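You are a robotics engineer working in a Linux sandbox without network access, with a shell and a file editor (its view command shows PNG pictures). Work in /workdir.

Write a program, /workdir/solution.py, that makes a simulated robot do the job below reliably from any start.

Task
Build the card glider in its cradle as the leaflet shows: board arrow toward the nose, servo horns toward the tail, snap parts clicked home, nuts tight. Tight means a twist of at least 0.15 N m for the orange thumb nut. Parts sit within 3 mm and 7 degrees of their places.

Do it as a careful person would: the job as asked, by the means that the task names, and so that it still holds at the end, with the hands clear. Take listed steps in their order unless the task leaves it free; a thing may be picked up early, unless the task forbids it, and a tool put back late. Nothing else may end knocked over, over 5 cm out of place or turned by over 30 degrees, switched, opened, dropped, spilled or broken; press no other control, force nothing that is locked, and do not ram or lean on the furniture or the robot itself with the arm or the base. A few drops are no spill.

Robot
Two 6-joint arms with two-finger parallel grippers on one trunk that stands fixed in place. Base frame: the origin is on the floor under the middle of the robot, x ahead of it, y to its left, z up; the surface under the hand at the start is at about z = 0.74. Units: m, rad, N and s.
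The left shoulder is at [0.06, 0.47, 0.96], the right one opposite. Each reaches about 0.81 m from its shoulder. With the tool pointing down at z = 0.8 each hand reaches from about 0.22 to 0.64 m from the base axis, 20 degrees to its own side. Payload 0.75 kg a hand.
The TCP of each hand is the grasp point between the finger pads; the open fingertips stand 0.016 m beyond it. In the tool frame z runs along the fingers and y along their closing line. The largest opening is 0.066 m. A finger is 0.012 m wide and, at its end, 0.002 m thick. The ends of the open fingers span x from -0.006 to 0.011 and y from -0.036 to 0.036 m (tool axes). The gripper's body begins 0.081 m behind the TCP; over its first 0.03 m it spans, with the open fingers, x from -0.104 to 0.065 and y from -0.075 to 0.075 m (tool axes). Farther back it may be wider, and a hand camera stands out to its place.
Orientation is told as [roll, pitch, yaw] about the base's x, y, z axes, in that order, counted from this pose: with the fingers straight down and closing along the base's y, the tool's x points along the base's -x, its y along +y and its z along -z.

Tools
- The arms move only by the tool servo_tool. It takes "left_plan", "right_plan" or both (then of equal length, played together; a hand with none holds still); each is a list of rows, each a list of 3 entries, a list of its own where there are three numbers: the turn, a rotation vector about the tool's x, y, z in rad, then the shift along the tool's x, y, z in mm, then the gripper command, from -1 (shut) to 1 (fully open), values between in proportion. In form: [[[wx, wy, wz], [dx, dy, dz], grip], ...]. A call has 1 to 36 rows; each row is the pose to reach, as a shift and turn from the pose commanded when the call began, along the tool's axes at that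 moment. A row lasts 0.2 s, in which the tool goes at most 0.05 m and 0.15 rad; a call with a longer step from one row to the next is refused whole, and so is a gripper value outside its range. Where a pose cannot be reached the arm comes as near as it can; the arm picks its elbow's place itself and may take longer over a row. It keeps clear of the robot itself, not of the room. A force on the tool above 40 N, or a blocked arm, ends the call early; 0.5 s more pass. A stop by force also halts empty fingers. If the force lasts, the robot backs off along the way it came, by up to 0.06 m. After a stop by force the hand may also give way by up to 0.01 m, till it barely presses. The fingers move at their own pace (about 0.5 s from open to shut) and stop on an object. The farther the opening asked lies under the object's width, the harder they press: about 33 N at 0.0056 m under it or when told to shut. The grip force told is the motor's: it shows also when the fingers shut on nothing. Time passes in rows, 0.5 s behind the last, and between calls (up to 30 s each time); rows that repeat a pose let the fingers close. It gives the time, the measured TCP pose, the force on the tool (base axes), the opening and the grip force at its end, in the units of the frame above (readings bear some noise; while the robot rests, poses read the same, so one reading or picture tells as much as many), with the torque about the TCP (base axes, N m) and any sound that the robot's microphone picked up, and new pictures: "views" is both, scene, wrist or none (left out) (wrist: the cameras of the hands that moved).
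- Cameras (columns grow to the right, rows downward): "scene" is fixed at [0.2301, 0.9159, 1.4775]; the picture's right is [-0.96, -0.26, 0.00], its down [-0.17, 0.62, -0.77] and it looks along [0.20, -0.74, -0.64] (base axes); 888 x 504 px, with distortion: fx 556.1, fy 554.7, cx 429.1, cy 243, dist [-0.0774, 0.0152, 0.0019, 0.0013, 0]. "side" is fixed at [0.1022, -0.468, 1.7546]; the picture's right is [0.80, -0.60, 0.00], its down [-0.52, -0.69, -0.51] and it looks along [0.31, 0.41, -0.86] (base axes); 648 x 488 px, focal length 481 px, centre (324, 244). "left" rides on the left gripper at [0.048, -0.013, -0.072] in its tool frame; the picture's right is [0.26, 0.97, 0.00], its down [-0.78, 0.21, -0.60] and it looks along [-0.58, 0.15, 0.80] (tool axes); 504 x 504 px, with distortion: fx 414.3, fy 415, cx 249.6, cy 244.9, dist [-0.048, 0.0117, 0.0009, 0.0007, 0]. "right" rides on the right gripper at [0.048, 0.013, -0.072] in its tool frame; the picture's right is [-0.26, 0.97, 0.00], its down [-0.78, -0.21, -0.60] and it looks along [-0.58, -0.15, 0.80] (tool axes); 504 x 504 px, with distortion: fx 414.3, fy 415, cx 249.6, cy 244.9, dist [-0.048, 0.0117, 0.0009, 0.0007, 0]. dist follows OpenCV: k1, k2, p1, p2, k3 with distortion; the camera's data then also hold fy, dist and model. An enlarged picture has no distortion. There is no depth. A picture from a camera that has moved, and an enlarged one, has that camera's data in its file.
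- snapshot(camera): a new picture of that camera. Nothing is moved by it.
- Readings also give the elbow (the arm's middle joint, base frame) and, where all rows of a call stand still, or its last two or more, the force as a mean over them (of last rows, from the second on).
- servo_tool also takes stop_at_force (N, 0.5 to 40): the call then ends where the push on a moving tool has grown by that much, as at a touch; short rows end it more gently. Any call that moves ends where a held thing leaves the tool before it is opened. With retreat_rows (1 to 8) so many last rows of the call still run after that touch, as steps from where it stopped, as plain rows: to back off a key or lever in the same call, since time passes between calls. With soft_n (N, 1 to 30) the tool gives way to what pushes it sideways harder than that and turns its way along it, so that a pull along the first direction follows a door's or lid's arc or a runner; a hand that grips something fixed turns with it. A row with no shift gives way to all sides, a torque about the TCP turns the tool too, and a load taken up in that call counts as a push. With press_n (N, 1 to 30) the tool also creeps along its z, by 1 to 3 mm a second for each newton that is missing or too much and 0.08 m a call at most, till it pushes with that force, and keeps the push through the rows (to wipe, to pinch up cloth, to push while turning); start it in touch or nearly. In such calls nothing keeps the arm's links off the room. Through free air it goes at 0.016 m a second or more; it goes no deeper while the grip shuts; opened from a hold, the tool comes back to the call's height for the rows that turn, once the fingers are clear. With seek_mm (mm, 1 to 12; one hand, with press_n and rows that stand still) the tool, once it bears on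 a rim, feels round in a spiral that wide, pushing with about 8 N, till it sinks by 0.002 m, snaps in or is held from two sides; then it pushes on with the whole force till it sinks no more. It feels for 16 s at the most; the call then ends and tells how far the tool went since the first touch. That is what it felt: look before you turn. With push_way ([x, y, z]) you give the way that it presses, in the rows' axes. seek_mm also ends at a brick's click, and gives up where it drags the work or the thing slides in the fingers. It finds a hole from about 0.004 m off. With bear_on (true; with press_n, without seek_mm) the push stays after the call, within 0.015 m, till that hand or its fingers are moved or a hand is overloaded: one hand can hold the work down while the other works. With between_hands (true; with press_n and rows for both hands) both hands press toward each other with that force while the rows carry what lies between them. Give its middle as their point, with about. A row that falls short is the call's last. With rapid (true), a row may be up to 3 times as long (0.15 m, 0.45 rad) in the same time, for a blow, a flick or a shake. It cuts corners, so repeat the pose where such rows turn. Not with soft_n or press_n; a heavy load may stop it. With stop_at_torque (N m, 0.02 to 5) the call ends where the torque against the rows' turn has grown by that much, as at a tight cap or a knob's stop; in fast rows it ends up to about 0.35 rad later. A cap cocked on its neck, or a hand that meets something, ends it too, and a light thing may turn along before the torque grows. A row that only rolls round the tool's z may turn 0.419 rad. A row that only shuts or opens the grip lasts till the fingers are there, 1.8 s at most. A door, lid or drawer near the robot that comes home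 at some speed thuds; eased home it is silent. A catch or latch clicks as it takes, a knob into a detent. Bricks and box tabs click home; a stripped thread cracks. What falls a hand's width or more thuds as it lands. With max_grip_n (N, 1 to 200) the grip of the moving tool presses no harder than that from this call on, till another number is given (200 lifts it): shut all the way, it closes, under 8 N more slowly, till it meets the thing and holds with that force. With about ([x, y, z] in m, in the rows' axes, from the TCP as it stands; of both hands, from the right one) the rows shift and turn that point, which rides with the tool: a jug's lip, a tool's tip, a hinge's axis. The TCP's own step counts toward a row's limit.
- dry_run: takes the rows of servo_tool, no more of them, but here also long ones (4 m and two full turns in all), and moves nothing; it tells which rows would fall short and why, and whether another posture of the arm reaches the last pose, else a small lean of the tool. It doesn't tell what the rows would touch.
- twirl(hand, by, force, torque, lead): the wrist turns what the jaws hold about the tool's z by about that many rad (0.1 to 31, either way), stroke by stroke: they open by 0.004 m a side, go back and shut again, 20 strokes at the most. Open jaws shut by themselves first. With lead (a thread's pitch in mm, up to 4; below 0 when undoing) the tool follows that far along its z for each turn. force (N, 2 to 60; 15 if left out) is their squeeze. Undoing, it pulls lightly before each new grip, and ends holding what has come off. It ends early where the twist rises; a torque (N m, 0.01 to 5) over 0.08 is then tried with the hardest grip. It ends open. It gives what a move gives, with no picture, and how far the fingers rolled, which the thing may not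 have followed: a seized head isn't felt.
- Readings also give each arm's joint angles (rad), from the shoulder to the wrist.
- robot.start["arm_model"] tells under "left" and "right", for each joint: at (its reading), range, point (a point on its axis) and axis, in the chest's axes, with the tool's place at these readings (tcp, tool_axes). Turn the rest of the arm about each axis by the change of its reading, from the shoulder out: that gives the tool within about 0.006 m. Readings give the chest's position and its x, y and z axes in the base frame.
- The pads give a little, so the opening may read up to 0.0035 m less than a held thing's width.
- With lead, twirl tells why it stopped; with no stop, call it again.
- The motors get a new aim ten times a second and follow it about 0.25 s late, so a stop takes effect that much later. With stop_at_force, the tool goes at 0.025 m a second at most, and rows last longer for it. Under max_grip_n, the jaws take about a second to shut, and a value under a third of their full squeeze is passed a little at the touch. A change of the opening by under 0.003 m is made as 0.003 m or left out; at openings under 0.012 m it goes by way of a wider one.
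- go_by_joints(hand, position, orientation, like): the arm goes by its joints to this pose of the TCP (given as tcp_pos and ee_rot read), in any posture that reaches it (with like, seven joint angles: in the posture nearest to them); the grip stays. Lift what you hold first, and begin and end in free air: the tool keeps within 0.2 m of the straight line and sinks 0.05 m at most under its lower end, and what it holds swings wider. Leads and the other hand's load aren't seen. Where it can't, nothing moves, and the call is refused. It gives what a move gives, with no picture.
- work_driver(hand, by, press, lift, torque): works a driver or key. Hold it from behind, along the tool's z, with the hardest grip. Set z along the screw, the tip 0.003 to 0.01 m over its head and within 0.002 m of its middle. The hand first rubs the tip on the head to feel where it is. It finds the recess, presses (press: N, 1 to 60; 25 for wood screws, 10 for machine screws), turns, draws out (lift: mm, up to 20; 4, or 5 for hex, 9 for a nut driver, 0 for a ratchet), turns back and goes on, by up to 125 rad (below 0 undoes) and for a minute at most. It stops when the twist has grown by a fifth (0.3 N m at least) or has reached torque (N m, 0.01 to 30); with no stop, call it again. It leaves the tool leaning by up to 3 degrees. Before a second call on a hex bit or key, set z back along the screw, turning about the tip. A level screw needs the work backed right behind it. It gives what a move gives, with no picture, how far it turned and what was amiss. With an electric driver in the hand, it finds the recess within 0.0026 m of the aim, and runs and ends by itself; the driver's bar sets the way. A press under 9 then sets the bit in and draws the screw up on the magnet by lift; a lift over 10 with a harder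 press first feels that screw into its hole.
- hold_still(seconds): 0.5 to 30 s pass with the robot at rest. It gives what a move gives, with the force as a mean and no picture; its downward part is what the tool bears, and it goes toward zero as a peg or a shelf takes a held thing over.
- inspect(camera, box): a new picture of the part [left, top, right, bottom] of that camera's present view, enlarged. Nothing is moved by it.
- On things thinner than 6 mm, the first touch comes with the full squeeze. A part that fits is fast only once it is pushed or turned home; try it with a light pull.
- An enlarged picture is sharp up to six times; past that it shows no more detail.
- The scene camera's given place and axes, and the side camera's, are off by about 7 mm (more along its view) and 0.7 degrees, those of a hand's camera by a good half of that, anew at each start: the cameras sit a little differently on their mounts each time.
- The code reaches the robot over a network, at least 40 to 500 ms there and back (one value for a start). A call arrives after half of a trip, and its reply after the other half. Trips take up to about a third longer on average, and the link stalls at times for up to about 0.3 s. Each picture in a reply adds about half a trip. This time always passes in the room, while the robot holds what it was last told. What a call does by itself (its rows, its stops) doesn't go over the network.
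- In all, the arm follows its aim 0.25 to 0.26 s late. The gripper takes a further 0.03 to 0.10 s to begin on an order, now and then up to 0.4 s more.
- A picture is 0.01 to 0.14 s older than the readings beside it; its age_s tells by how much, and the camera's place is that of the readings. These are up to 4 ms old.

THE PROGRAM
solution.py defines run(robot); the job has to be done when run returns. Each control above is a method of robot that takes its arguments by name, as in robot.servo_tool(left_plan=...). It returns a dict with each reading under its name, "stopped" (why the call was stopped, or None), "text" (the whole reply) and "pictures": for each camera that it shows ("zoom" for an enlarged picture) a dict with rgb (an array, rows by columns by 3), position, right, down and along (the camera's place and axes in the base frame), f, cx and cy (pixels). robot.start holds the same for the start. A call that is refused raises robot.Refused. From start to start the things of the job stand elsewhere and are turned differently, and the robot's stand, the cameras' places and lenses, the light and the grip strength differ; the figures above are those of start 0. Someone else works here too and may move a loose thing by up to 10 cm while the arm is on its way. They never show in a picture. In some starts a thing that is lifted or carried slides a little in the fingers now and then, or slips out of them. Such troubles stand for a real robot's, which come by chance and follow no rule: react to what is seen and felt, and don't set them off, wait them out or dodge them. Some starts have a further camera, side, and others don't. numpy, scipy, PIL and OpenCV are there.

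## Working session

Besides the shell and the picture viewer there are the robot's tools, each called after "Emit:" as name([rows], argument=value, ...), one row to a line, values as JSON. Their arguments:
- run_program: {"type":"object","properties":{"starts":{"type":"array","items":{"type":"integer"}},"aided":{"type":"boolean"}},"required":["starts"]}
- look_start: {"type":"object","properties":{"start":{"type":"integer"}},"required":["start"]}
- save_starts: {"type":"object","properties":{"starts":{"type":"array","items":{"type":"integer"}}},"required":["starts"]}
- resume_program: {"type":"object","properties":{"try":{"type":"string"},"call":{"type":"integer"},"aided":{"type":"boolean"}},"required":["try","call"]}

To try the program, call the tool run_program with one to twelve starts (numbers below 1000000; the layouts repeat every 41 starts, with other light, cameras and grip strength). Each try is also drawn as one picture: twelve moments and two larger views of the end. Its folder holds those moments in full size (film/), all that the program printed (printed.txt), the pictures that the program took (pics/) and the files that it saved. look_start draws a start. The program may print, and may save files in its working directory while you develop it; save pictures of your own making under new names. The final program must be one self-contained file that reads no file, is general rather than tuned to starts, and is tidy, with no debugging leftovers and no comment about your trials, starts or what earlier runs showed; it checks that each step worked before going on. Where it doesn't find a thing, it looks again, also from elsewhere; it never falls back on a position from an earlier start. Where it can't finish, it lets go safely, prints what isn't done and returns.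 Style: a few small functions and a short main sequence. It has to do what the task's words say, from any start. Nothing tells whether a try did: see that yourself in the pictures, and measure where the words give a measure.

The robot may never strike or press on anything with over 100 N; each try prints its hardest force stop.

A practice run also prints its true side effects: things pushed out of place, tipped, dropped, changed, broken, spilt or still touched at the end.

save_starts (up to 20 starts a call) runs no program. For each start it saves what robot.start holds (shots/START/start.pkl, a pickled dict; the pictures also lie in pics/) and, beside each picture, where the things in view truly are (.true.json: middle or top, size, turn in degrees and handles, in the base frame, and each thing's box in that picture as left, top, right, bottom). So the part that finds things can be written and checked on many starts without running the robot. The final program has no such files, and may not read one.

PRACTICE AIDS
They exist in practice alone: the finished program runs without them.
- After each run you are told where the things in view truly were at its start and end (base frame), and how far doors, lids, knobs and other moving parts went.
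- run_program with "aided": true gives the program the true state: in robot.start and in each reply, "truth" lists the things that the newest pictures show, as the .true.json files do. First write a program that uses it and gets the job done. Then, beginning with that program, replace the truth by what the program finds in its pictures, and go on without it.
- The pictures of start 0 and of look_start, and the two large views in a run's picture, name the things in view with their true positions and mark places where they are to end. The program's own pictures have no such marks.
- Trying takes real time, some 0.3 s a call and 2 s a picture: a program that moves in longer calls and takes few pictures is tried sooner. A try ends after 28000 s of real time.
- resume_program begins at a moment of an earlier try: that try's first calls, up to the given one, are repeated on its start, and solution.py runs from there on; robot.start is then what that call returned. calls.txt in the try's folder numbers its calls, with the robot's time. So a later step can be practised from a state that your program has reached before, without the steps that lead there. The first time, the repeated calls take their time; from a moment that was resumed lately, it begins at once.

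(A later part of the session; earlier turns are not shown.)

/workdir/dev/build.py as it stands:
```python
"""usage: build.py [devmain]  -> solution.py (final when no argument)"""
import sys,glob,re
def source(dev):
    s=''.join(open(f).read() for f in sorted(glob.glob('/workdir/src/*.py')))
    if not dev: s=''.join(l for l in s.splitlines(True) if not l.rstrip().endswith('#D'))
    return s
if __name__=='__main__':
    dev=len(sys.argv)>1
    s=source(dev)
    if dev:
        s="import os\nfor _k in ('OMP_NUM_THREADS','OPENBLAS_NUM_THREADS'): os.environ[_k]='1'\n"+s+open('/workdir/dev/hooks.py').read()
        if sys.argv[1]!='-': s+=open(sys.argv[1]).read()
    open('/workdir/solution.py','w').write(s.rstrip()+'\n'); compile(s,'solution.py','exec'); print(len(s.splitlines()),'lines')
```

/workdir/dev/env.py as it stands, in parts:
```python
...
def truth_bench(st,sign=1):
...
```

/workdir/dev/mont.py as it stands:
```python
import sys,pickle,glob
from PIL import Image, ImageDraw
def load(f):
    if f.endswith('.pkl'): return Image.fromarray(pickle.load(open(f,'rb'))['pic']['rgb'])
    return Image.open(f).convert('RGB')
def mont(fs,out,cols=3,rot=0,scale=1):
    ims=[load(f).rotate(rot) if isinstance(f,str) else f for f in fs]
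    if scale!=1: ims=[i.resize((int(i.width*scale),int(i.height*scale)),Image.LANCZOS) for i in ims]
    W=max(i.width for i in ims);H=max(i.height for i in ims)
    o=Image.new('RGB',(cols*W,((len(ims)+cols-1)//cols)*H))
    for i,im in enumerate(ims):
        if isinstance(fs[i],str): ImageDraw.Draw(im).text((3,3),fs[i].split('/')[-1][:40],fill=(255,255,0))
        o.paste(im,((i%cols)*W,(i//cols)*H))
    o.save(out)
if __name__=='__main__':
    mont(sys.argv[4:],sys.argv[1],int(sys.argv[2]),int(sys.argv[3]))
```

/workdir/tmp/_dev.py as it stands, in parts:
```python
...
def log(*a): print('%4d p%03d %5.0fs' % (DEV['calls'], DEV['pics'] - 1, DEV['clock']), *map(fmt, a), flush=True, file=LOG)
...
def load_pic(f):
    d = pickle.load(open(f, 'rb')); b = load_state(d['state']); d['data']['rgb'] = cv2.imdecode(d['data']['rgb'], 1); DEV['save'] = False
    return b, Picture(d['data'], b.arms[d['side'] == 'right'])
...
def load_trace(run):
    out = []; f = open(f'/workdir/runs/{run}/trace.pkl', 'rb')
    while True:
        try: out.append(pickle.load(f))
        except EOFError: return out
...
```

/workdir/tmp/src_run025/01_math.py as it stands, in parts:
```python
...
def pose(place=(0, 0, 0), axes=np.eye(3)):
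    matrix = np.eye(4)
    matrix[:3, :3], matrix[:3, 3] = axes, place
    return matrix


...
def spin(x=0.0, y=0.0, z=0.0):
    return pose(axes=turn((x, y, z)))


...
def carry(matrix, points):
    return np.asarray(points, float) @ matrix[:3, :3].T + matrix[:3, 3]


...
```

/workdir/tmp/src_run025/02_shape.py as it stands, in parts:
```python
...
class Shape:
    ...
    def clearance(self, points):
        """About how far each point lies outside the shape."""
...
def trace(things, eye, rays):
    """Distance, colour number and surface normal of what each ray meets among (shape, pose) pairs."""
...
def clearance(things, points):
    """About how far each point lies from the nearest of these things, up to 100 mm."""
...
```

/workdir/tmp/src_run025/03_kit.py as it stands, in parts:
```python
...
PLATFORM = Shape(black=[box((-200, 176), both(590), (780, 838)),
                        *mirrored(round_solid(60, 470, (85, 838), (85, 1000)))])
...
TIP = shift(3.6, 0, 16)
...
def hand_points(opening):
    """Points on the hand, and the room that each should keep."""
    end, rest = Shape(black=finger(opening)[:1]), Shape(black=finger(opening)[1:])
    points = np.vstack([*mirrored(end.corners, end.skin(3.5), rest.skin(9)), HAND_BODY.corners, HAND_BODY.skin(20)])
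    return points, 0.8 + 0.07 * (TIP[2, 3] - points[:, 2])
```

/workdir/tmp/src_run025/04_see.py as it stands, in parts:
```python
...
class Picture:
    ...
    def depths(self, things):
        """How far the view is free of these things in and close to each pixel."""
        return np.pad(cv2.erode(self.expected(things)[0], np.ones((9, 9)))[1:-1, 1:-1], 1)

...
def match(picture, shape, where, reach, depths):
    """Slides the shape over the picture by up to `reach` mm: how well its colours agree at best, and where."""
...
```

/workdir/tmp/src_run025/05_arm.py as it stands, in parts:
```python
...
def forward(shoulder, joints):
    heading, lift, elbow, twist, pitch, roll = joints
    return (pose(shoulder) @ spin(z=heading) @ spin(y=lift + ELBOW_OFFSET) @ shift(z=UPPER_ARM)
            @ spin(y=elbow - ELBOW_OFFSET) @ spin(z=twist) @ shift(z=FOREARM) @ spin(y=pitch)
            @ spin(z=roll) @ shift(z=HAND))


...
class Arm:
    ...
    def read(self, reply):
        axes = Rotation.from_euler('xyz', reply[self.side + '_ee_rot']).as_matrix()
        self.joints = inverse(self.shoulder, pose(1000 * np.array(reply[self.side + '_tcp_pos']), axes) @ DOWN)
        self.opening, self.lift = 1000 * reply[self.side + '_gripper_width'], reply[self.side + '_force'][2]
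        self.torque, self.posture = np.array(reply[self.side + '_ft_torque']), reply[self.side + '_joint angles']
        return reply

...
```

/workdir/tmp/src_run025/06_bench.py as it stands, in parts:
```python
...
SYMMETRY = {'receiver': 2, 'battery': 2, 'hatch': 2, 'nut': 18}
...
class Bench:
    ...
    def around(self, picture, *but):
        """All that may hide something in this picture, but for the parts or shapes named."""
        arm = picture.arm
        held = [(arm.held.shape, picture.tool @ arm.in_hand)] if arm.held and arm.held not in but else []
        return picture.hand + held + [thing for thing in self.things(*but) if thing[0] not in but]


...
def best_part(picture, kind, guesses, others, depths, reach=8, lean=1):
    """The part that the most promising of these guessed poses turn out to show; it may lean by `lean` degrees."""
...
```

View /workdir/tmp/a.png

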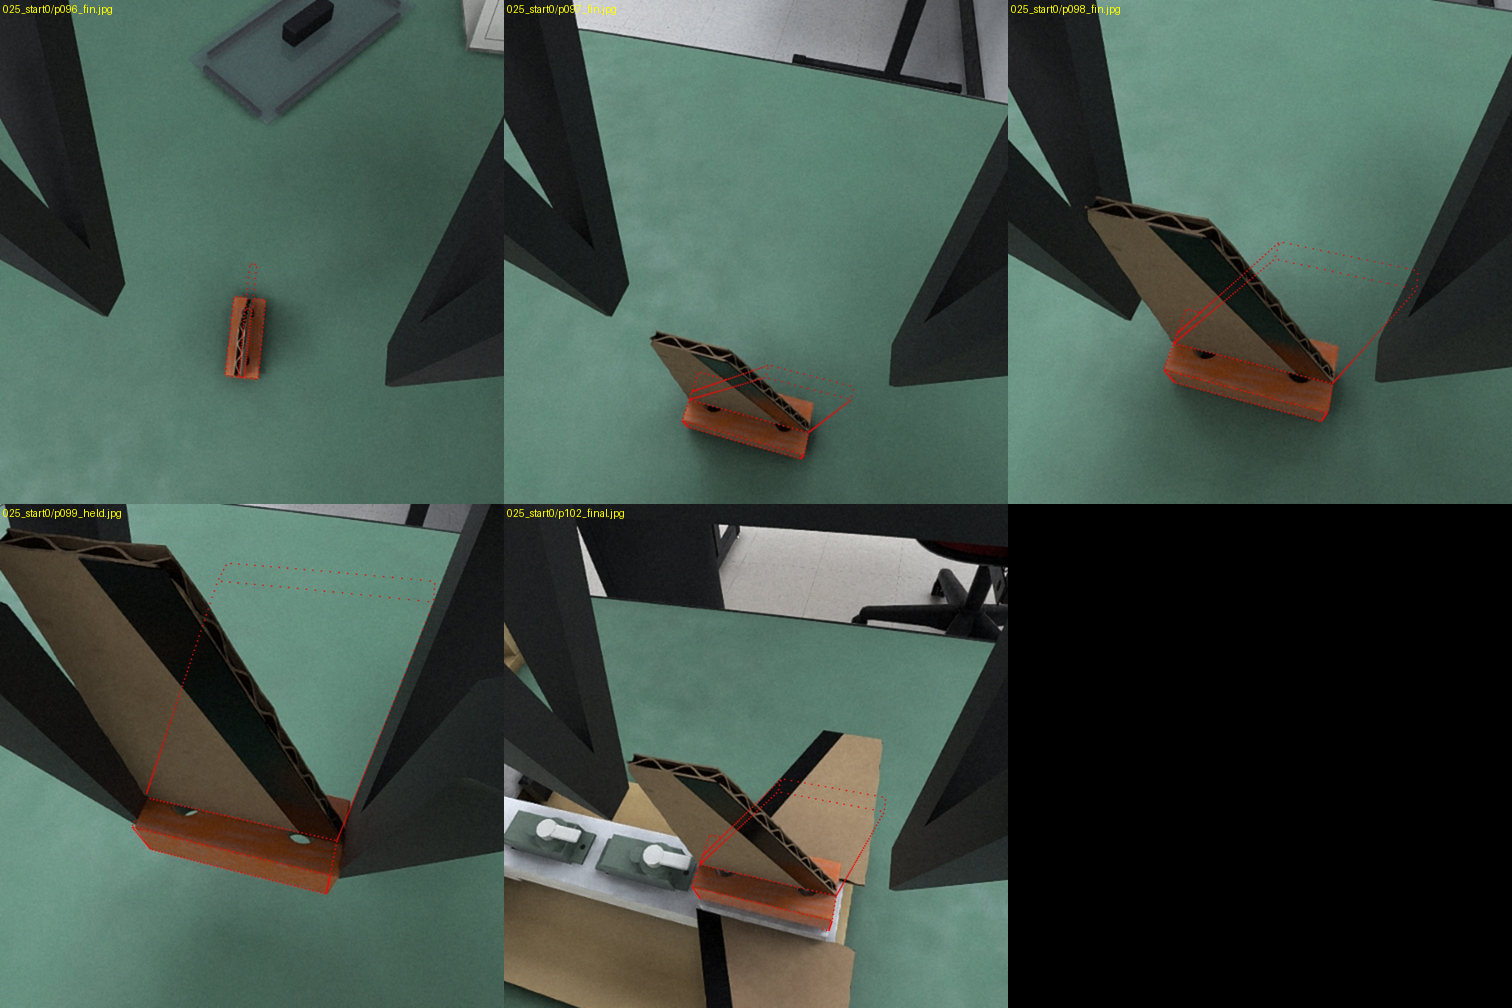

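```bash
cd /workdir; cat tmp/t23.py; ls runs/025_start0/rec | head -3; cat > tmp/t42.py <<'E'
from env import *
import re,collections
res=collections.defaultdict(list)
for s in sys.argv[1].split(','):
    run=f'/workdir/runs/025_start{s}'; lines=open(run+'/log.txt').read().split('\n')
    want=None
    for l in lines:
        m=re.match(r'\s*\d+ p(\d+)\s+\d+s (PLAN|ROOM) (.*?) \|',l)
        if m: want=[m.group(3),0,int(m.group(1))]
        m=re.match(r'\s*\d+ p(\d+)\s+\d+s again (.*?) (\d\.\d\d) ',l)
        if m and want and m.group(2)==want[0] and want[1]<2 and int(m.group(1))>want[2]:
            want[1]+=1; kind=want[0]
            if kind in SYMMETRY or kind in ('left wing','right wing'): continue
            b,pic=load_pic(f'{run}/rec/p{int(m.group(1)):03d}.pkl')
            tip=carry(pic.tool,TIP[:3,3])
            p=min((q for q in b.loose if q.kind==kind),key=lambda q:norm(q.middle-carry(pic.tool,(0,0,50))))
            others=b.around(pic,p); d=pic.depths(others)
            a=best_part(pic,kind,[p.where],others,d,12)
            t=pose(p.middle)@spin(z=np.pi)@pose(-p.middle)@p.where
            f=best_part(pic,kind,[t],others,d,12)
            res[kind,want[1]].append('%.2f(%.2f)'%(f.evidence/max(a.evidence,1e-3),a.score))
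for k in sorted(res): print(k,*res[k])
E
(timeout 500 dev/py tmp/t42.py 0,1,3,4,5,6 > tmp/o1.txt 2>&1 &  timeout 500 dev/py tmp/t42.py 8,9,10,11,13 > tmp/o2.txt 2>&1; wait); cat tmp/o1.txt tmp/o2.txt
```

```text
from env import *
import re
DEV['shows']=False
runs=sys.argv[1].split(','); only=sys.argv[2].split(',') if len(sys.argv)>2 else None
for run in runs:
    lines=open(f'/workdir/runs/{run}/log.txt').read().splitlines()
    for i,l in enumerate(lines):
        if ' leaning ' in l or ' closely ' in l:
            p=l.split()[1]; m=re.search(r'(?:again|closely) ([a-z ]+?) \d',l if 'closely' in l else lines[i-1]); kind=m.group(1)
            if only and kind not in only: continue
            b,pic=load_pic(f'/workdir/runs/{run}/rec/{p}.pkl')
            part=min((q for q in b.loose if q.kind==kind),key=lambda q: norm(pic.pixels(q.middle)-(250,170)))
            t=time.time(); print(run,end=' '); f=sight_closely(b,pic,part); 
            if time.time()-t>6: print('   slow %.1f'%(time.time()-t))
p000.pkl
p001.pkl
p002.pkl
('board', 1) 0.43(0.81) 0.31(0.78) 0.43(0.78) 0.47(0.75) 0.45(0.80) 0.47(0.68) 0.41(0.70) 0.47(0.78)
('board', 2) 0.43(0.82) 0.42(0.82) 0.41(0.77) 0.48(0.73) 0.65(0.79) 0.42(0.78) 0.37(0.73) 0.44(0.76)
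('boom', 1) 0.43(0.80) 0.56(0.83) 0.68(0.81) 0.11(0.93) 0.68(0.79) 0.10(0.87) 0.69(0.77) 0.86(0.59) 0.11(0.90) 0.55(0.81)
('boom', 2) 0.37(0.81) 0.72(0.84) 0.68(0.83) 0.12(0.92) 0.67(0.82) 0.11(0.87) 0.74(0.74) 1.01(0.55) 0.11(0.88) 0.70(0.84)
('fin', 1) 0.00(0.86) 2.17(0.38) 0.00(0.78) 0.60(0.62) 0.22(0.66) 0.00(0.80) 0.62(0.70) 0.00(0.65) 0.65(0.60) 0.00(0.74) 0.47(0.57) 0.00(0.81) 0.00(0.76) 0.71(0.67)
('fin', 2) 0.00(0.82) 2.56(0.33) 0.00(0.85) 0.47(0.64) 0.22(0.79) 0.00(0.77) 0.53(0.66) 0.00(0.68) 0.48(0.65) 0.00(0.72) 0.00(0.51) 0.00(0.79) 0.00(0.78) 0.58(0.66)
('nose', 1) 0.33(0.82) 0.31(0.84) 0.31(0.83) 0.31(0.80) 0.32(0.85) 0.36(0.87) 0.24(0.88)
('nose', 2) 0.27(0.85) 0.00(0.00) 0.31(0.80) 0.31(0.79) 0.28(0.85) 0.30(0.87) 0.21(0.87)
('servo', 1) 0.52(0.58) 0.51(0.67) 0.39(0.64) 0.45(0.64) 0.55(0.63) 0.57(0.63) 0.40(0.61) 0.60(0.63) 0.66(0.65) 0.47(0.68) 0.49(0.60) 0.50(0.70) 0.54(0.61) 0.43(0.67) 0.49(0.62) 0.54(0.58) 0.53(0.64) 0.56(0.70) 0.54(0.66) 0.50(0.61) 0.57(0.64) 0.63(0.65) 0.52(0.61) 0.47(0.67) 0.51(0.68) 0.44(0.67) 0.38(0.62)
('servo', 2) 0.45(0.56) 0.49(0.69) 0.53(0.70) 0.48(0.64) 0.59(0.61) 0.50(0.67) 0.41(0.61) 0.39(0.63) 0.55(0.72) 0.47(0.73) 0.40(0.57) 0.42(0.68) 0.56(0.59) 0.55(0.68) 0.59(0.61) 0.51(0.63) 0.63(0.63) 0.55(0.69) 0.42(0.69) 0.35(0.62) 0.55(0.56) 0.52(0.62) 0.58(0.59) 0.43(0.65) 0.41(0.63) 0.46(0.63) 0.49(0.63)
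('tailplane', 1) 0.21(0.90) 0.18(0.89) 0.19(0.87) 0.19(0.86) 0.18(0.85) 0.20(0.87)
('tailplane', 2) 0.18(0.88) 0.18(0.87) 0.19(0.84) 0.18(0.85) 0.18(0.82) 0.31(0.85)
('board', 1) 0.49(0.75) 0.42(0.76) 0.42(0.73) 0.42(0.68) 0.47(0.73) 0.39(0.72) 0.49(0.79) 0.42(0.75)
('board', 2) 0.58(0.70) 0.41(0.79) 0.45(0.76) 0.43(0.71) 0.44(0.76) 0.40(0.75) 0.50(0.77) 0.43(0.78)
('boom', 1) 0.24(0.63) 0.62(0.74) 0.65(0.77) 0.63(0.77) 0.16(0.90) 0.67(0.81) 0.06(0.91) 0.69(0.81)
('boom', 2) 0.20(0.58) 0.76(0.79) 0.71(0.81) 0.75(0.77) 0.14(0.91) 0.71(0.82) 0.06(0.87) 0.68(0.82)
('fin', 1) 0.00(0.78) 0.59(0.63) 0.00(0.82) 0.63(0.65) 0.00(0.70) 0.58(0.68) 0.00(0.84) 0.00(0.76) 0.62(0.62)
('fin', 2) 0.00(0.76) 0.50(0.59) 0.00(0.79) 0.53(0.62) 0.00(0.66) 0.48(0.60) 0.00(0.79) 0.00(0.83) 0.39(0.57)
('nose', 1) 0.32(0.84) 0.36(0.83) 0.33(0.87) 0.36(0.86) 0.34(0.86) 0.23(0.83)
('nose', 2) 0.28(0.86) 0.28(0.79) 0.33(0.87) 0.26(0.82) 0.28(0.87) 0.28(0.85)
('servo', 1) 0.52(0.63) 0.51(0.62) 0.55(0.61) 0.66(0.62) 0.46(0.66) 0.57(0.66) 0.49(0.61) 0.60(0.63) 0.54(0.67) 0.67(0.65) 0.43(0.63) 0.47(0.67) 0.51(0.65) 0.65(0.65) 0.70(0.69) 0.54(0.71) 0.51(0.68) 0.60(0.69) 0.39(0.67) 0.55(0.64) 0.46(0.63) 0.39(0.62) 0.52(0.65) 0.54(0.62) 0.56(0.65)
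('servo', 2) 0.40(0.61) 0.70(0.58) 0.78(0.58) 0.55(0.65) 0.59(0.62) 0.70(0.64) 0.45(0.66) 0.47(0.63) 0.41(0.63) 0.48(0.65) 0.59(0.65) 0.73(0.60) 0.47(0.76) 0.57(0.64) 0.56(0.69) 0.60(0.65) 0.44(0.63) 0.51(0.61) 0.42(0.59) 0.61(0.63) 0.49(0.68) 0.38(0.69)
('tailplane', 1) 0.20(0.88) 0.19(0.89) 0.21(0.89) 0.18(0.90) 0.19(0.86)
('tailplane', 2) 0.19(0.85) 0.19(0.87) 0.18(0.85) 0.20(0.88) 0.16(0.85)
```

```bash
cd /workdir; sed -n '/CHECKPOINT receiver/,$p' runs/025_start7/log.txt | grep -E "closely|PLAN|again|TROUBLE|SLIDE|lettering|receiver" | cut -c1-250 | head -50; dev/m 3 504 runs/025_start7/ov/p028_rec* runs/025_start7/ov/p056_rec* runs/025_start7/ov/p118_rec* runs/025_start7/ov/p119_rec* runs/025_start13/ov/p040_bat*  runs/025_start13/ov/p043_bat*
```

```text
  90 p027   256s CHECKPOINT receiver real 594 cpu 86
  92 p028   264s closely receiver 0.00 level [0. 0. 0. 0.] lean [] [540.77 296.30 -742.74 | -0.40 0.37 -152.92] up [0. 0. 1.] truth [-622.  -26. -740.   25.    0.]
  92 p028   264s TROUBLE the receiver is not where it was
  96 p030   275s   stray receiver [155.24 343.24] 236.15 0 0.41
  98 p031   281s   blob red [349.74 339.19] 383.29 [('receiver', 0.5)]
  98 p031   281s   stray receiver [347.16 339.39] 538.17 0 0.54
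 115 p039   325s   blob red [277.32 329.16] 679.92 [('receiver', 0.57)]
 123 p043   342s   stray receiver [220.66 335.97] 220.93 0 0.00
 123 p043   342s   stray receiver [279.03 329.57] 813.48 0 0.57
 126 p044   357s   blob red [231.99 493.1 ] 272.99 [('receiver', 0.4)]
 128 p045   363s   blob red [139.38 279.56] 269.09 [('receiver', 0.46)]
 141 p051   397s   blob red [199.25 304.72] 619.91 [('receiver', 0.61)]
 143 p052   402s   blob red [314.19 395.64] 627.10 [('receiver', 0.57)]
 145 p053   407s   blob red [450.9  475.75] 816.75 [('receiver', 0.56)]
 152 p056   427s closely receiver 0.00 level [0. 0. 0. 0.] lean [] [545.47 277.57 -744.51 | -0.67 0.28 -154.53] up [0. 0. 1.] truth [-622.  -26. -740.   25.    0.]
 152 p056   427s TROUBLE the receiver is not where it was
 156 p058   437s   stray receiver [159.64 347.97] 233.39 0 0.33
 158 p059   444s   blob red [356.39 336.09] 349.73 [('receiver', 0.41)]
 158 p059   444s   stray receiver [353.53 336.11] 520.30 0 0.47
 175 p067   486s   blob red [273.32 329.38] 683.68 [('receiver', 0.57)]
 183 p071   504s   stray receiver [224.71 337.92] 205.92 0 0.00
 183 p071   504s   stray receiver [274.84 329.8 ] 801.52 0 0.57
 188 p073   522s   blob red [139.43 273.92] 236.16 [('receiver', 0.43)]
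 201 p079   554s   blob red [203.79 301.02] 636.76 [('receiver', 0.6)]
 203 p080   558s   blob red [315.68 393.05] 579.79 [('receiver', 0.56)]
 205 p081   563s   blob red [452.06 472.58] 912.29 [('receiver', 0.56)]
 209 p083   572s   stray receiver [231.87 493.78] 387.23 0 0.34
 209 p083   572s   stray receiver [141.2  275.29] 323.69 0 0.49
 209 p083   572s   stray receiver [206.08 300.74] 795.05 0 0.47
 209 p083   572s   stray receiver [318.87 391.47] 916.68 0 0.49
 209 p083   572s   stray receiver [454.7 471.5] 1360.96 0 0.49
 214 p085   595s   blob red [303.43 314.2 ] 573.32 [('receiver', 0.64)]
 216 p086   600s   blob red [161.11 432.43] 687.57 [('receiver', 0.65)]
 224 p090   619s closely receiver 0.00 level [0. 0. 0. 0.] lean [] [553.16 273.05 -743.83 | -0.38 -0.30 -154.96] up [0. 0. 1.] truth [-622.  -26. -740.   25.    0.]
 224 p090   619s TROUBLE the receiver is not where it was
 228 p092   628s   stray receiver [153.82 344.62] 222.23 0 0.35
 230 p093   635s   blob red [349.62 339.62] 382.43 [('receiver', 0.42)]
 230 p093   635s   stray receiver [347.09 339.68] 536.18 0 0.46
 247 p101   676s   blob red [276.57 330.8 ] 683.76 [('receiver', 0.56)]
 255 p105   692s   stray receiver [225.81 338.96] 212.75 0 0.00
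 255 p105   692s   stray receiver [278.31 331.3 ] 820.05 0 0.56
 260 p107   710s   blob red [140.02 276.88] 229.47 [('receiver', 0.44)]
 273 p113   742s   blob red [197.16 302.58] 555.54 [('receiver', 0.52)]
 275 p114   746s   blob red [315.24 394.1 ] 609.85 [('receiver', 0.56)]
 277 p115   750s   blob red [448.46 473.55] 858.72 [('receiver', 0.57)]
 281 p117   759s   stray receiver [231.41 494.15] 350.31 0 0.34
 281 p117   759s   stray receiver [142.34 277.66] 345.61 0 0.48
 281 p117   759s   stray receiver [200.64 302.19] 806.44 0 0.48
 281 p117   759s   stray receiver [318.32 393.13] 930.93 0 0.47
 281 p117   759s   stray receiver [451.09 472.06] 1313.56 0 0.50
```

View /workdir/tmp/a.png

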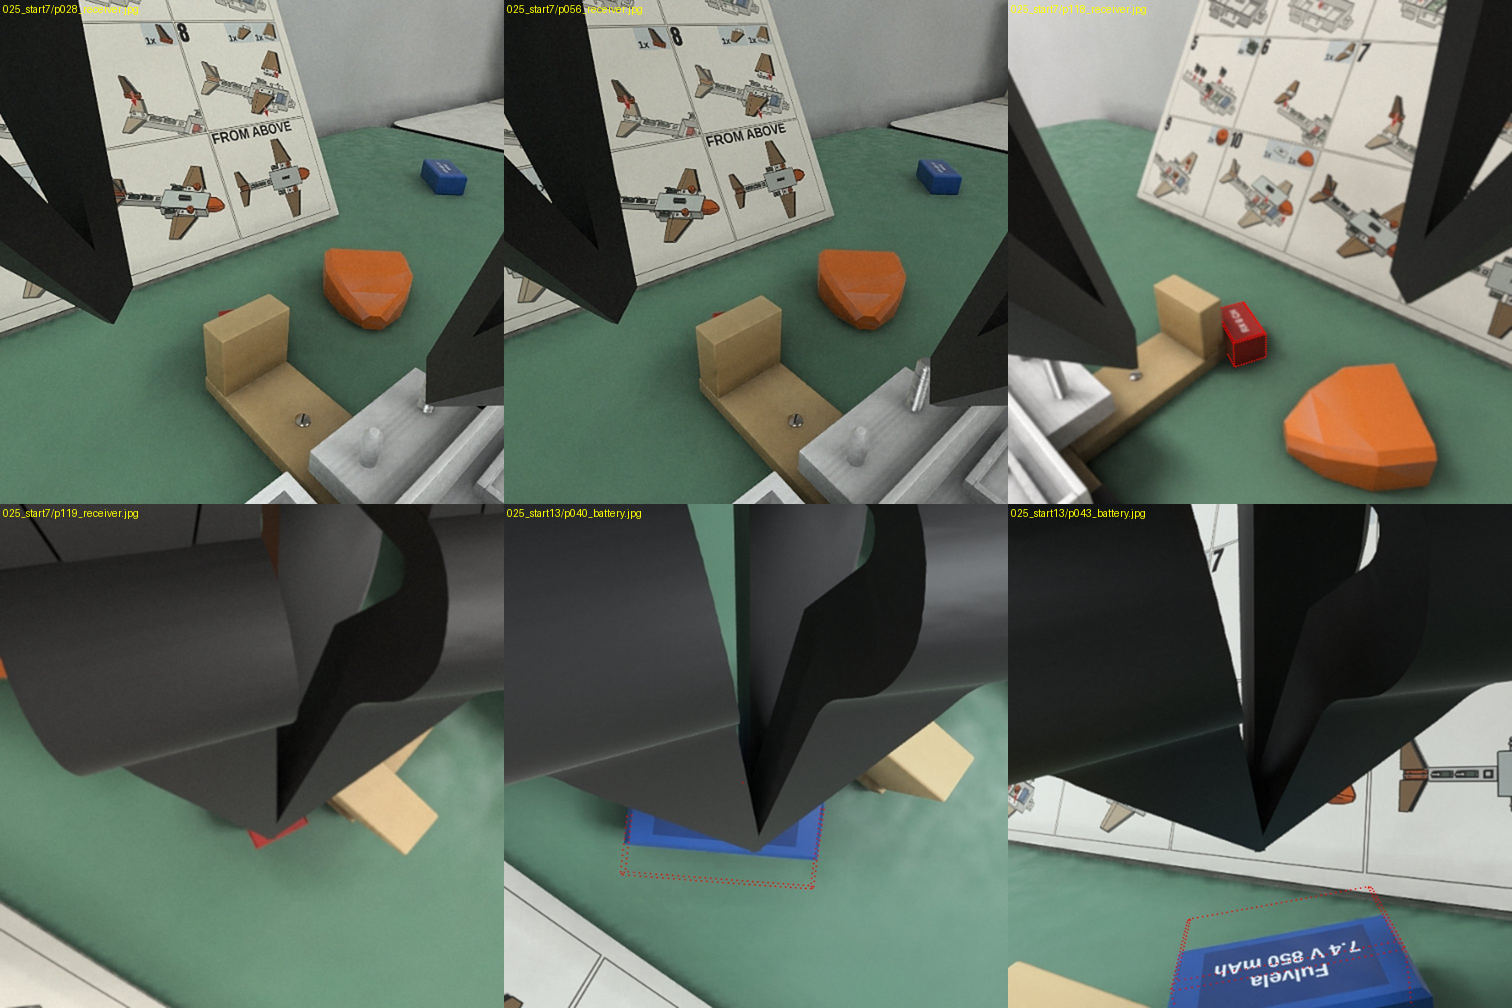

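```bash
cd /workdir; awk '$1>=145 && $1<=175' runs/025_start13/log.txt | cut -c1-200 | head -40; echo; echo ==== 10; grep -B7 -A1 "arm was stopped" runs/025_start10/log.txt | cut -c1-330; echo ==== 5;  grep -B5 -A1 "arm was stopped" runs/025_start5/log.txt | cut -c1-330
```

```text
 145 p042   403s cradle right 0.82 162 [-0.49 0.67 -0.86 | 0.41 -0.33 -0.24] prior 1.91
 145 p042   403s lettering [0.63 0.  ]
 145 p042   403s closely battery 0.74 level [0.73 0.73 0.73 0.74] lean [0.74 0.74 0.74 0.74] [-0.97 -0.02 0.65 | -0.87 0.43 -1.43] up [-0.01 -0.01  1.  ] truth [ 8.55  0.73  1.62 -0.52  0.85]
 145 p042   403s PLAN battery
 145 p042   403s SLIDE battery right [ 2.97  2.42 14.22] [  8.68 -49.24   0.  ] 40.00
 145 p042   403s swing right False 0 room 33.32 wanted 20 out False True
 147 p043   436s again battery 0.37 [18.19 0.35 -1.09 | 0.28 0.19 0.12]
 148 p043   438s    down [-1.43 0.16 9.46 | 0.05 -0.09 -0.23] [-21.4, -16.9, 4.5]
 149 p043   439s    down [-0.01 0.66 8.01 | 0.08 -0.28 -0.13] [-5.9, -4.0, 3.4]
 150 p043   441s    down [-0.12 0.45 5.67 | 0.00 -0.19 -0.13] [-13.2, -9.5, 4.5]
 151 p043   442s    down [0.90 0.00 2.85 | -0.12 -0.22 0.01] [-21.8, -15.0, 5.0]
 152 p043   444s    down [0.49 -0.11 0.71 | -0.16 -0.10 0.04] [-17.9, -12.8, 5.7]
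 153 p043   445s    down [0.89 0.01 -0.75 | -0.12 -0.22 0.02] [-14.0, -10.7, 5.0]
 154 p043   447s    down [0.41 0.56 -1.97 | 0.38 0.07 0.15] [-15.7, -10.9, 4.9]
 155 p043   448s    down [0.60 0.66 -3.27 | 0.38 0.07 0.15] [-11.1, -7.9, 4.5]
 156 p043   450s    down [1.01 0.76 -3.65 | 0.27 -0.10 0.29] [-19.4, -14.3, 6.6]
 157 p043   451s    down [1.31 1.00 -3.70 | 0.28 -0.24 0.23] [-12.9, -9.4, 7.7]
 158 p043   454s    slid [8.51 -41.49 8.07 | -1.49 2.09 0.33] [20.6, 15.1, -4.6]
 161 p043   458s swing right False 0 room 24.56 wanted 20 out False False
 163 p044   461s cradle right 0.77 53 [0.33 -0.25 -0.17 | 0.03 -0.05 -0.03] prior 1.86
 163 p044   461s   cradle not taken
 163 p044   461s lettering [0.74 0.  ]
 163 p044   461s closely battery 0.73 level [0.61 0.72 0.72 0.73] lean [0.61 0.73 0.72 0.73] [-23.98 -0.70 2.16 | -0.50 0.57 0.01] up [-0.02 -0.01  1.  ] truth [ 7.34  1.16  1.65 -0.39  1.6 ]
 163 p044   461s PLAN battery | right w60 o66 c1.8 lean 36 at [606. -73.] | right w60 o66 c1.1 lean 38 at [ 610. -440.] | right w30 o44 c0.0 lean 8 at [ 610. -440.] | right w30 o39 c0.4 lean 8 at [420
 163 p044   461s swing right False 0 room 34.04 wanted 20 out False False
 165 p045   471s again battery 0.73 [4.05 0.14 -1.30 | 0.77 -1.62 0.82]
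 167 p046   474s again battery 0.77 [0.31 -0.04 -0.17 | 0.08 -0.04 0.22]
 168 p046   476s    close 14 [0.27 1.04 -0.06 | -0.03 -0.01 0.17] [-15.0, -10.8, 4.2]
 169 p046   477s    close 14 [0.50 0.60 -0.08 | 0.01 0.08 0.11] [-14.0, -10.6, 2.8]
 170 p046   478s    close 0 [1.24 1.45 0.53 | -0.06 -0.05 0.13] [-16.8, -12.3, 5.5]
 171 p046   480s    close 0 [1.34 1.45 0.53 | -0.07 -0.05 0.12] [-9.8, -6.6, 4.5]
 172 p046   481s    close 0 [0.27 -0.15 -0.51 | -0.59 0.57 0.03] [-17.3, -12.5, 4.0]
 173 p046   483s shut 58.90 60 [-0.03 -0.21 0.55 | 0.15 0.79 -0.16]
 175 p047   486s held battery 0.72 385 [-0.05 0.04 0.17 | -0.04 -0.09 -0.20]
 175 p047   486s swing right False 35 room 26.14 wanted 20 out False False

==== 10
 266 p071   609s swing right False 0 room 29.39 wanted 20 out False False
 269 p072   619s closely servo 0.67 level [0.47 0.66 0.66 0.67] lean [0.5  0.66 0.66 0.65] [0.44 0.64 -0.70 | 0.80 -0.15 3.01] up [0.01 0.02 1.  ] truth [ 8.47  1.03 -0.55  0.78  1.23]
 269 p072   619s again nut 0.00 [-766.48 -370.20 -178.79 | 53.97 44.57 92.88]
 269 p072   619s PLAN servo | right w13 o29 c2.5 lean 12 at [ 217. -282.] | right w13 o22 c0.4 lean 0 at [361. -44.]
 269 p072   619s swing right False 0 room 28.99 wanted 20 out False True
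 272 p073   631s again servo 0.65 [0.12 -0.77 -0.26 | -1.16 0.24 -0.81]
 273 p073   633s    >> servo_tool None right hand out of reach, approached as far as the arm can: row 3 (row 3: the arm would meet the robot's body; short by 0.016 m and 0.0 rad)
 274 p073   634s TROUBLE the right arm was stopped on its way
 274 p073   634s CHECKPOINT trouble real 1486 cpu 223
 275 p073   635s swing right False 0 room 27.60 wanted 20 out False False
 278 p074   643s closely servo 0.68 level [0.5  0.67 0.68 0.68] lean [0.56 0.68 0.64 0.63] [0.25 0.91 -1.79 | 1.93 -1.09 -0.35] up [0.02 0.03 1.  ] truth [ 8.38  0.92 -1.36 -0.39  2.35]
 278 p074   643s again nut 0.00 [-766.48 -370.20 -178.79 | 53.97 44.57 92.88]
 278 p074   643s PLAN servo | right w13 o29 c2.5 lean 11 at [ 217. -283.] | right w13 o22 c0.7 lean 0 at [361. -44.]
 278 p074   643s swing right False 0 room 28.98 wanted 20 out False True
 280 p075   650s again servo 0.63 [-0.03 -0.51 -1.98 | -0.67 -0.31 -0.45]
 281 p075   652s    >> servo_tool None right hand out of reach, approached as far as the arm can: row 3 (row 3: the arm would meet the robot's body; short by 0.02 m and 0.0 rad)
 282 p075   653s TROUBLE the right arm was stopped on its way
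 282 p075   653s CHECKPOINT trouble real 1522 cpu 230
--
 356 p089   786s swing right False 0 room 29.12 wanted 20 out False False
 358 p090   791s closely servo 0.66 level [0.49 0.63 0.64 0.66] lean [0.49 0.65 0.65 0.65] [-0.24 0.33 -0.14 | -0.19 0.15 -0.02] up [0.03 0.02 1.  ] truth [ 8.6   1.14 -1.17 -0.87  1.88]
 358 p090   791s again nut 0.00 [-766.48 -370.20 -178.79 | 53.97 44.57 92.88]
 358 p090   791s PLAN servo | right w13 o29 c4.9 lean 31 at [ 217. -282.] | right w13 o27 c3.6 lean 30 at [418.  93.]
 358 p090   791s swing right False 0 room 28.86 wanted 20 out False True
 361 p091   801s again servo 0.65 [-0.30 0.01 -0.58 | -0.03 1.16 -0.13]
 362 p091   803s    >> servo_tool None right hand out of reach, approached as far as the arm can: row 1 (row 1: the arm would meet the robot's body; short by 0.007 m and 0.0 rad)
 363 p091   804s TROUBLE the right arm was stopped on its way
 363 p091   804s CHECKPOINT trouble real 1767 cpu 263
--
 369 p093   823s again servo 0.69 [-0.30 0.14 -0.98 | 0.08 1.82 -0.12]
 371 p094   826s again servo 0.60 [0.16 0.08 0.20 | 0.14 0.20 0.09]
 372 p094   828s    close 14 [-2.10 -0.32 -1.96 | -0.24 0.28 -0.04] [2.4, 1.6, 5.8]
 373 p094   829s    close 14 [-2.73 -0.84 -2.58 | -0.28 0.40 0.09] [-0.5, -0.4, 4.4]
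 374 p094   830s    close 14 [-1.88 -1.63 -2.66 | -0.44 0.15 0.16] [1.3, 0.4, 4.5]
 375 p094   832s    close 14 [-0.69 0.18 -2.99 | -0.05 -0.17 0.26] [0.9, 1.3, 4.0]
 376 p094   833s    >> servo_tool None right hand out of reach, approached as far as the arm can: row 2 (row 2: the arm would meet the robot's body; short by 0.006 m and 0.0 rad)
 377 p094   834s TROUBLE the right arm was stopped on its way
 377 p094   834s CHECKPOINT trouble real 1822 cpu 271
==== 5
 845 p134  1840s    close 0 [-0.52 0.35 -2.44 | 0.06 0.23 -0.01] [6.8, 6.2, -6.3]
 846 p134  1841s stroke right 17 lean 6.95 [-0.09 0.65 -0.04 | 0.10 0.20 0.05]
 847 p134  1845s    twist -0.06 roll -61 miss [-0.82 -1.65 -1.95] [0.18 5.51] w 39.70 [-6.6, -6.9, -1.7] [0.23, -0.21, -0.06]
 849 p134  1850s    twist 0.05 roll -3 miss [-5.91 -6.55 -3.59] [-2.79 14.96] w 17.40 [4.0, 4.3, 8.3] [-0.35, 0.26, 0.03]
 850 p134  1853s    >> servo_tool stopped in row 11 (right hand): the held thing left the tool; the commanded pose is now the measured one 
 851 p134  1854s TROUBLE the right arm was stopped on its way
 851 p134  1854s CHECKPOINT trouble real 3204 cpu 381
```

```bash
cd /workdir; echo ==== 8; awk '$1>=150 && $1<=215' runs/025_start8/log.txt | grep -v "blob\|stray" | cut -c1-260
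```

```text
==== 8
 151 p039   381s held receiver 0.75 257 [-0.05 -0.06 -0.27 | 0.14 -0.19 0.12]
 151 p039   381s swing left False 35 room 16.71 wanted 15.04 out False False
 153 p040   386s cradle left 0.69 1190 [-0.25 0.50 -0.03 | 0.03 0.02 0.10] prior 1.82
 153 p040   386s base 0.71 900 [-0.02 -0.02 -0.03 | -0.04 0.02 -0.01] shifted 0.71 [-0.02 -0.02 -0.03 | -0.04 0.02 -0.01]
 153 p040   386s held receiver 0.67 256 [-0.13 0.02 -1.37 | -0.00 0.27 0.03]
 153 p040   386s OFF [0.28 -2.29 31.59 | -0.09 0.57 0.46]
 155 p041   392s cradle left 0.66 1199 [-0.10 0.07 0.02 | 0.06 0.05 0.02] prior 1.81
 155 p041   392s base 0.70 826 [-0.03 -0.01 -0.04 | -0.00 0.02 -0.01] shifted 0.70 [-0.03 -0.01 -0.04 | -0.00 0.02 -0.01]
 155 p041   392s held receiver 0.60 256 [-0.09 0.08 0.35 | -0.31 0.27 -0.03]
 155 p041   392s OFF [0.50 -2.00 11.82 | 0.15 0.31 -0.11]
 155 p041   392s CHECKPOINT lined up real 905 cpu 133
 155 p041   392s    lower [1.99 0.47 11.82 | -0.31 0.16 -0.11] lead -11 [2.9, -1.7, 4.8]
 156 p041   397s    lower [0.13 -0.12 9.53 | -0.09 0.26 -0.07] lead -9 [-0.7, 0.7, 3.9]
 157 p041   398s    lower [-0.80 0.33 7.44 | 0.02 0.32 -0.02] lead -8 [-3.5, 3.6, 3.9]
 158 p041   400s    lower [-1.04 0.57 6.13 | 0.08 0.43 -0.10] lead -8 [-2.5, 3.7, 3.7]
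 159 p041   401s    lower [-0.74 0.56 5.73 | 0.08 0.43 -0.10] lead -7 [-8.0, 6.2, 5.9]
 160 p041   402s    lower [-1.15 1.05 2.13 | 0.25 0.65 -0.01] lead -11 [-7.4, 7.3, 3.1]
 161 p041   404s    lower [0.72 -0.47 1.05 | -0.11 0.15 0.03] lead -9 [0.1, 1.6, 4.1]
 161 p041   404s HEIGHT receiver 1.05
 165 p042   410s cradle left 0.68 1717 [0.14 0.32 0.05 | 0.04 0.00 0.03] prior 1.78
 165 p042   410s base 0.69 1400 [-0.02 -0.00 -0.02 | -0.00 0.01 -0.00] shifted 0.69 [-0.02 -0.00 -0.02 | -0.00 0.01 0.00]
 165 p042   410s FINAL receiver 0.60 0.58 [0.65 0.06 1.56 | -0.32 -1.08 0.48] [-0.12 0.56 3.13 | 1.12 4.82 0.16]
 165 p042   410s CHECKPOINT battery real 939 cpu 136
 165 p042   410s swing left False 0 room 25.41 wanted 20 out False False
 166 p042   418s swing right False 0 room 50.00 wanted 20 out False False
 168 p043   422s lettering [0.82 0.  ]
 168 p043   422s closely battery 0.77 level [0.77 0.77 0.77 0.77] lean [0.77 0.77 0.77 0.77] [0.35 -1.21 -1.81 | 0.11 0.21 -0.12] up [-0.  0.  1.] truth [-2.55 -5.19 -0.44 -0.44  0.23]
 168 p043   422s PLAN battery | right w30 o51 c5.7 lean 32 at [ 665. -264.] | right w30 o33 c2.7 lean 30 at [460.   9.]
 168 p043   422s swing right False 0 room 39.50 wanted 20 out False False
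 170 p044   431s again battery 0.81 [0.65 -0.31 -0.64 | 0.01 -0.07 0.15]
 172 p045   434s again battery 0.82 [-0.24 0.10 -0.06 | 0.12 0.05 0.01]
 173 p045   436s    close 14 [-1.16 -1.20 1.13 | -0.13 -0.24 0.06] [-20.3, -4.0, 4.9]
 174 p045   438s    close 14 [1.83 -0.04 0.81 | 0.07 -0.46 -0.32] [-18.5, -2.6, 4.2]
 175 p045   439s    close 14 [2.03 0.05 0.91 | 0.07 -0.46 -0.33] [-14.5, -1.9, 3.5]
 176 p045   441s    close 14 [0.47 0.87 1.78 | 0.10 0.00 0.14] [-22.5, -3.8, 2.8]
 177 p045   442s    close 0 [0.25 -0.93 -0.13 | -0.22 -0.16 0.26] [-17.1, -3.9, 4.6]
 178 p045   444s shut 31.00 30 [0.85 -0.17 -0.31 | -0.02 0.16 -0.34]
 180 p046   447s held battery 0.29 298 [-0.07 -1.50 -0.99 | 0.92 -1.61 1.07]
 180 p046   447s held battery 0.37 309 [1.24 -0.73 -2.96 | 3.58 1.87 2.75]
 180 p046   447s held battery 0.77 299 [0.56 -0.73 -2.03 | 11.15 0.63 -1.60]
 180 p046   447s swing right False 35 room 27.98 wanted 20 out False True
 181 p046   450s    >> servo_tool stopped in row 5 (right hand): the held thing left the tool; the commanded pose is now the measured one 
 182 p046   451s TROUBLE the battery slipped in the fingers
 182 p046   451s CHECKPOINT trouble real 1014 cpu 147
 183 p046   453s swing right False 0 room 50.00 wanted 20 out False False
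 185 p047   457s swing right False 0 room 50.00 wanted 20 out False False
 187 p048   462s lettering [0.82 0.  ]
 187 p048   462s closely battery 0.80 level [0.8 0.8 0.8 0.8] lean [0.8 0.8 0.8 0.8] [0.05 0.05 -0.99 | -0.28 0.25 -0.11] up [-0. -0.  1.] truth [-2.21 -5.17 -0.57 -0.55  0.21]
 187 p048   462s PLAN battery | right w30 o51 c6.1 lean 26 at [ 673. -252.] | right w30 o33 c3.1 lean 23 at [460.   9.]
 187 p048   462s swing right False 0 room 40.98 wanted 20 out False False
 189 p049   474s again battery 0.75 [0.50 0.63 -0.72 | 0.34 -0.79 0.19]
 191 p050   476s again battery 0.76 [-0.06 -0.19 0.11 | 0.08 0.31 -0.04]
 192 p050   479s    close 14 [-0.14 -1.16 1.22 | -0.14 -0.09 0.25] [-22.0, -4.6, 3.2]
 193 p050   480s    close 14 [0.76 -0.65 1.33 | -0.09 -0.21 -0.14] [-7.3, -1.6, 3.1]
 194 p050   482s    close 0 [-0.46 -0.50 0.65 | -0.29 0.07 -0.20] [-20.8, -5.5, 4.4]
 195 p050   483s shut 30.40 30 [-0.11 -0.28 -0.90 | 0.01 -0.33 0.14]
 197 p051   486s held battery 0.44 288 [1.47 -0.51 0.84 | -2.97 -0.70 0.88]
 197 p051   486s held battery 0.51 288 [1.59 -0.25 0.57 | -4.69 -0.55 0.27]
 197 p051   486s held battery 0.75 273 [1.69 0.53 0.23 | -10.80 -0.01 -2.11]
 197 p051   486s swing right False 35 room 31.84 wanted 20 out False True
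 200 p051   498s    >> servo_tool stopped in row 6 (right hand): the force on the tool passed its limit at 40 N (the readings are from after the stop); the commanded pose is now the measured one 
 201 p051   499s TROUBLE the right arm was stopped on its way
 201 p051   499s CHECKPOINT trouble real 1105 cpu 160
 202 p051   501s swing right False 70 room 27.03 wanted 20 out False False
 205 p051   512s    down [1.76 -0.33 7.08 | 0.15 -0.31 -0.04] [-5.4, -6.2, 3.8]
 206 p051   513s    down [0.88 1.42 5.24 | 0.32 -0.53 0.03] [-3.5, -4.1, 3.7]
 207 p051   515s    down [-0.52 0.39 1.92 | -0.06 -0.09 0.05] [-10.0, -10.3, 1.1]
 208 p051   516s    down [-0.45 0.07 0.54 | -0.12 -0.03 0.08] [-6.2, -7.3, 3.7]
 209 p051   518s    down [-0.48 0.70 -0.36 | -0.06 0.02 -0.06] [-10.8, -12.2, 7.1]
 212 p051   522s swing right False 0 room 30.32 wanted 20 out False False
 214 p052   526s cradle right 0.71 914 [0.89 0.39 0.30 | -0.10 0.04 -0.12] prior 1.91
 214 p052   526s lettering [1.19 0.  ]
 214 p052   526s closely battery 0.70 level [0.7  0.7  0.71 0.7 ] lean [0.7 0.7 0.7 0.7] [0.42 -0.31 0.21 | -0.18 -0.35 0.03] up [ 0.01 -0.    1.  ] truth [-0.2  -1.94  0.21  0.03  0.39]
 214 p052   526s again right wing 0.00 [-290.69 221.05 -737.67 | 0.25 0.26 -11.71]
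 214 p052   526s PLAN battery | left w30 o44 c1.0 lean 23 at [350. -59.] | left w30 o33 c1.8 lean 23 at [460.   9.]
 214 p052   526s swing right False 0 room 42.49 wanted 20 out False False
 215 p052   534s swing left False 0 room 23.28 wanted 20 out False False
```

```bash
cd /workdir; grep -n "PLATFORM\|HAND_BODY\|def hand_points" -A3 src/03_kit.py | head -60; cat > tmp/t43.py <<'E'
from env import *
import glob
b=truth_bench(10,1)
for f in sorted(glob.glob('/workdir/runs/025_start*/trace.pkl')):
    run=f.split('/')[-2]; log_=open(f'/workdir/runs/{run}/log.txt').read()
    bad=[int(l.split()[0]) for l in log_.split('\n') if "robot's body" in l]
    rows=[]
    for t in load_trace(run):
        a=b.arms[t['side']=='right']
        for j in ([t['joints']]+([t['aims'][-1]] if t['call'] in bad else [])):
            tool=forward(a.shoulder,j)
            if tool[0,3]<300 and tool[2,3]<900:
                pts=carry(tool,hand_points(30)[0]); c=clearance([(PLATFORM,np.eye(4))],pts)
                rows.append((c.min(),t['call'],t['call'] in bad,t['side'],tool[:3,3].round(),pts[c.argmin()].round(),pts[:,0].min().round(),j.round(2)))
    rows.sort(key=lambda r:r[0])
    print(run)
    for r in (rows[:2] if not bad else [r for r in rows if r[2]]+[r for r in rows if not r[2]][:6]): print('  ',*r)
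E
timeout 300 dev/py tmp/t43.py
```

```text
79:PLATFORM = Shape(black=[box((-200, 176), both(590), (780, 838)),
80-                        *mirrored(round_solid(60, 470, (85, 838), (85, 1000)))])
81:HAND_BODY = Shape(black=[box((-25, 32), both(76), (-112, -81)), box((-106, -20), both(32), (-160, -98)),
82-                         box((38, 68), both(26), (-92, -60)), box(both(45), both(45), (-245, -112))])
83-FINGER_SECTIONS = [(-1.4, 8.6, 0, 1.8, 16), (-14.7, 16.3, 3.7, 18.4, -22.1), (-22.3, 22.5, 5.8, 24.6, -44),
84-                   (-25, 27, 6, 24, -52), (-19, 19, 7, 24, -81)]
--
107:def hand_points(opening):
108-    """Points on the hand, and the room that each should keep."""
109-    end, rest = Shape(black=finger(opening)[:1]), Shape(black=finger(opening)[1:])
110:    points = np.vstack([*mirrored(end.corners, end.skin(3.5), rest.skin(9)), HAND_BODY.corners, HAND_BODY.skin(20)])
111-    return points, 0.8 + 0.07 * (TIP[2, 3] - points[:, 2])
112-
113-
025_start0
   19.419941772111315 348 False left [244.  20. 775.] [184. -31. 857.] 136.0 [-1.18  0.7   1.5  -0.01  0.92  2.5 ]
   19.480122878279644 346 False left [243.  22. 776.] [183. -30. 857.] 136.0 [-1.18  0.7   1.5  -0.01  0.93  2.5 ]
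025_start1
   5.507350596096558 529 False right [ 228. -235.  758.] [ 182. -236.  840.] 182.0 [0.86 0.5  2.06 0.15 0.96 0.18]
   5.6844163200188405 528 False right [ 229. -236.  758.] [ 182. -236.  840.] 182.0 [0.86 0.5  2.06 0.15 0.96 0.18]
025_start10
   6.214814444660618 377 False right [ 206. -288.  782.] [ 182. -321.  838.] 113.0 [ 0.8   0.18  2.47  0.2   0.6  -2.31]
   6.708987515526616 373 False right [ 207. -288.  785.] [ 183. -321.  841.] 113.0 [ 0.79  0.17  2.47  0.2   0.62 -2.3 ]
   7.115801898453299 372 False right [ 207. -288.  786.] [ 183. -321.  842.] 114.0 [ 0.79  0.17  2.47  0.2   0.62 -2.3 ]
   7.300603329253647 374 False right [ 208. -289.  785.] [ 183. -322.  841.] 114.0 [ 0.79  0.17  2.47  0.19  0.62 -2.3 ]
   8.145001598886267 375 False right [ 209. -288.  784.] [ 184. -321.  841.] 114.0 [ 0.79  0.17  2.47  0.2   0.61 -2.3 ]
   8.452888216374276 870 False right [ 208. -417.  769.] [ 178. -404.  846.] 166.0 [ 0.35  0.28  2.51 -0.01  0.79 -0.06]
025_start11
   6.407265553755678 300 False left [233. 279. 777.] [182. 275. 844.] 169.0 [-0.79  0.25  2.37 -0.1   0.65 -0.27]
   6.719456443149056 299 False left [233. 280. 778.] [182. 275. 845.] 169.0 [-0.79  0.25  2.37 -0.09  0.66 -0.28]
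025_start13
   8.181466375771265 115 False left [242. 172. 763.] [182. 220. 846.] 137.0 [-1.03  0.44  2.08  0.01  0.66  1.55]
   8.181466375771492 116 False left [242. 172. 763.] [182. 220. 846.] 136.0 [-1.03  0.44  2.08  0.01  0.66  1.55]
025_start3
   41.61627606396212 369 False left [249. 381. 873.] [218. 410. 979.] 199.0 [-0.38 -0.07  2.36 -0.06  1.13  0.29]
   41.6887837208634 368 False left [249. 381. 873.] [218. 410. 979.] 199.0 [-0.38 -0.07  2.36 -0.06  1.13  0.29]
025_start4
   14.0724373958451 583 False right [ 294. -217.  757.] [ 182. -205.  852.] 180.0 [ 0.84  0.43  2.13 -0.06  0.59 -2.45]
   14.172437395845236 582 False right [ 294. -217.  757.] [ 182. -205.  852.] 180.0 [ 0.84  0.43  2.13 -0.06  0.59 -2.45]
025_start5
   10.702255114314482 142 False left [228.  -7. 759.] [187.  55. 845.] 130.0 [-1.19  0.82  1.32 -0.13  1.04  1.65]
   11.45595308110535 141 False left [229. -10. 763.] [187.  53. 848.] 130.0 [-1.19  0.82  1.32 -0.13  1.03  1.65]
025_start6
   9.479263774671438 56 False left [284.  71. 786.] [185.  97. 844.] 148.0 [-1.22  0.56  1.79  0.57  0.72 -1.66]
   9.73158212015278 55 False left [284.  72. 786.] [186.  98. 844.] 148.0 [-1.21  0.56  1.8   0.58  0.71 -1.66]
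025_start7
025_start8
   9.535629674240738 286 False left [259. 432. 764.] [186. 387. 839.] 186.0 [-0.42  0.22  2.57  0.47  0.54  0.75]
   9.656573240272962 285 False left [259. 432. 764.] [186. 387. 839.] 186.0 [-0.42  0.23  2.57  0.46  0.54  0.75]
025_start9
   19.774661887152206 990 False left [248. -15. 764.] [153.  49. 858.] 135.0 [-1.2   0.8   1.34 -0.    0.95  2.21]
   20.90194240083656 989 False left [249. -15. 766.] [154.  49. 859.] 136.0 [-1.2   0.8   1.34 -0.    0.95  2.22]
```

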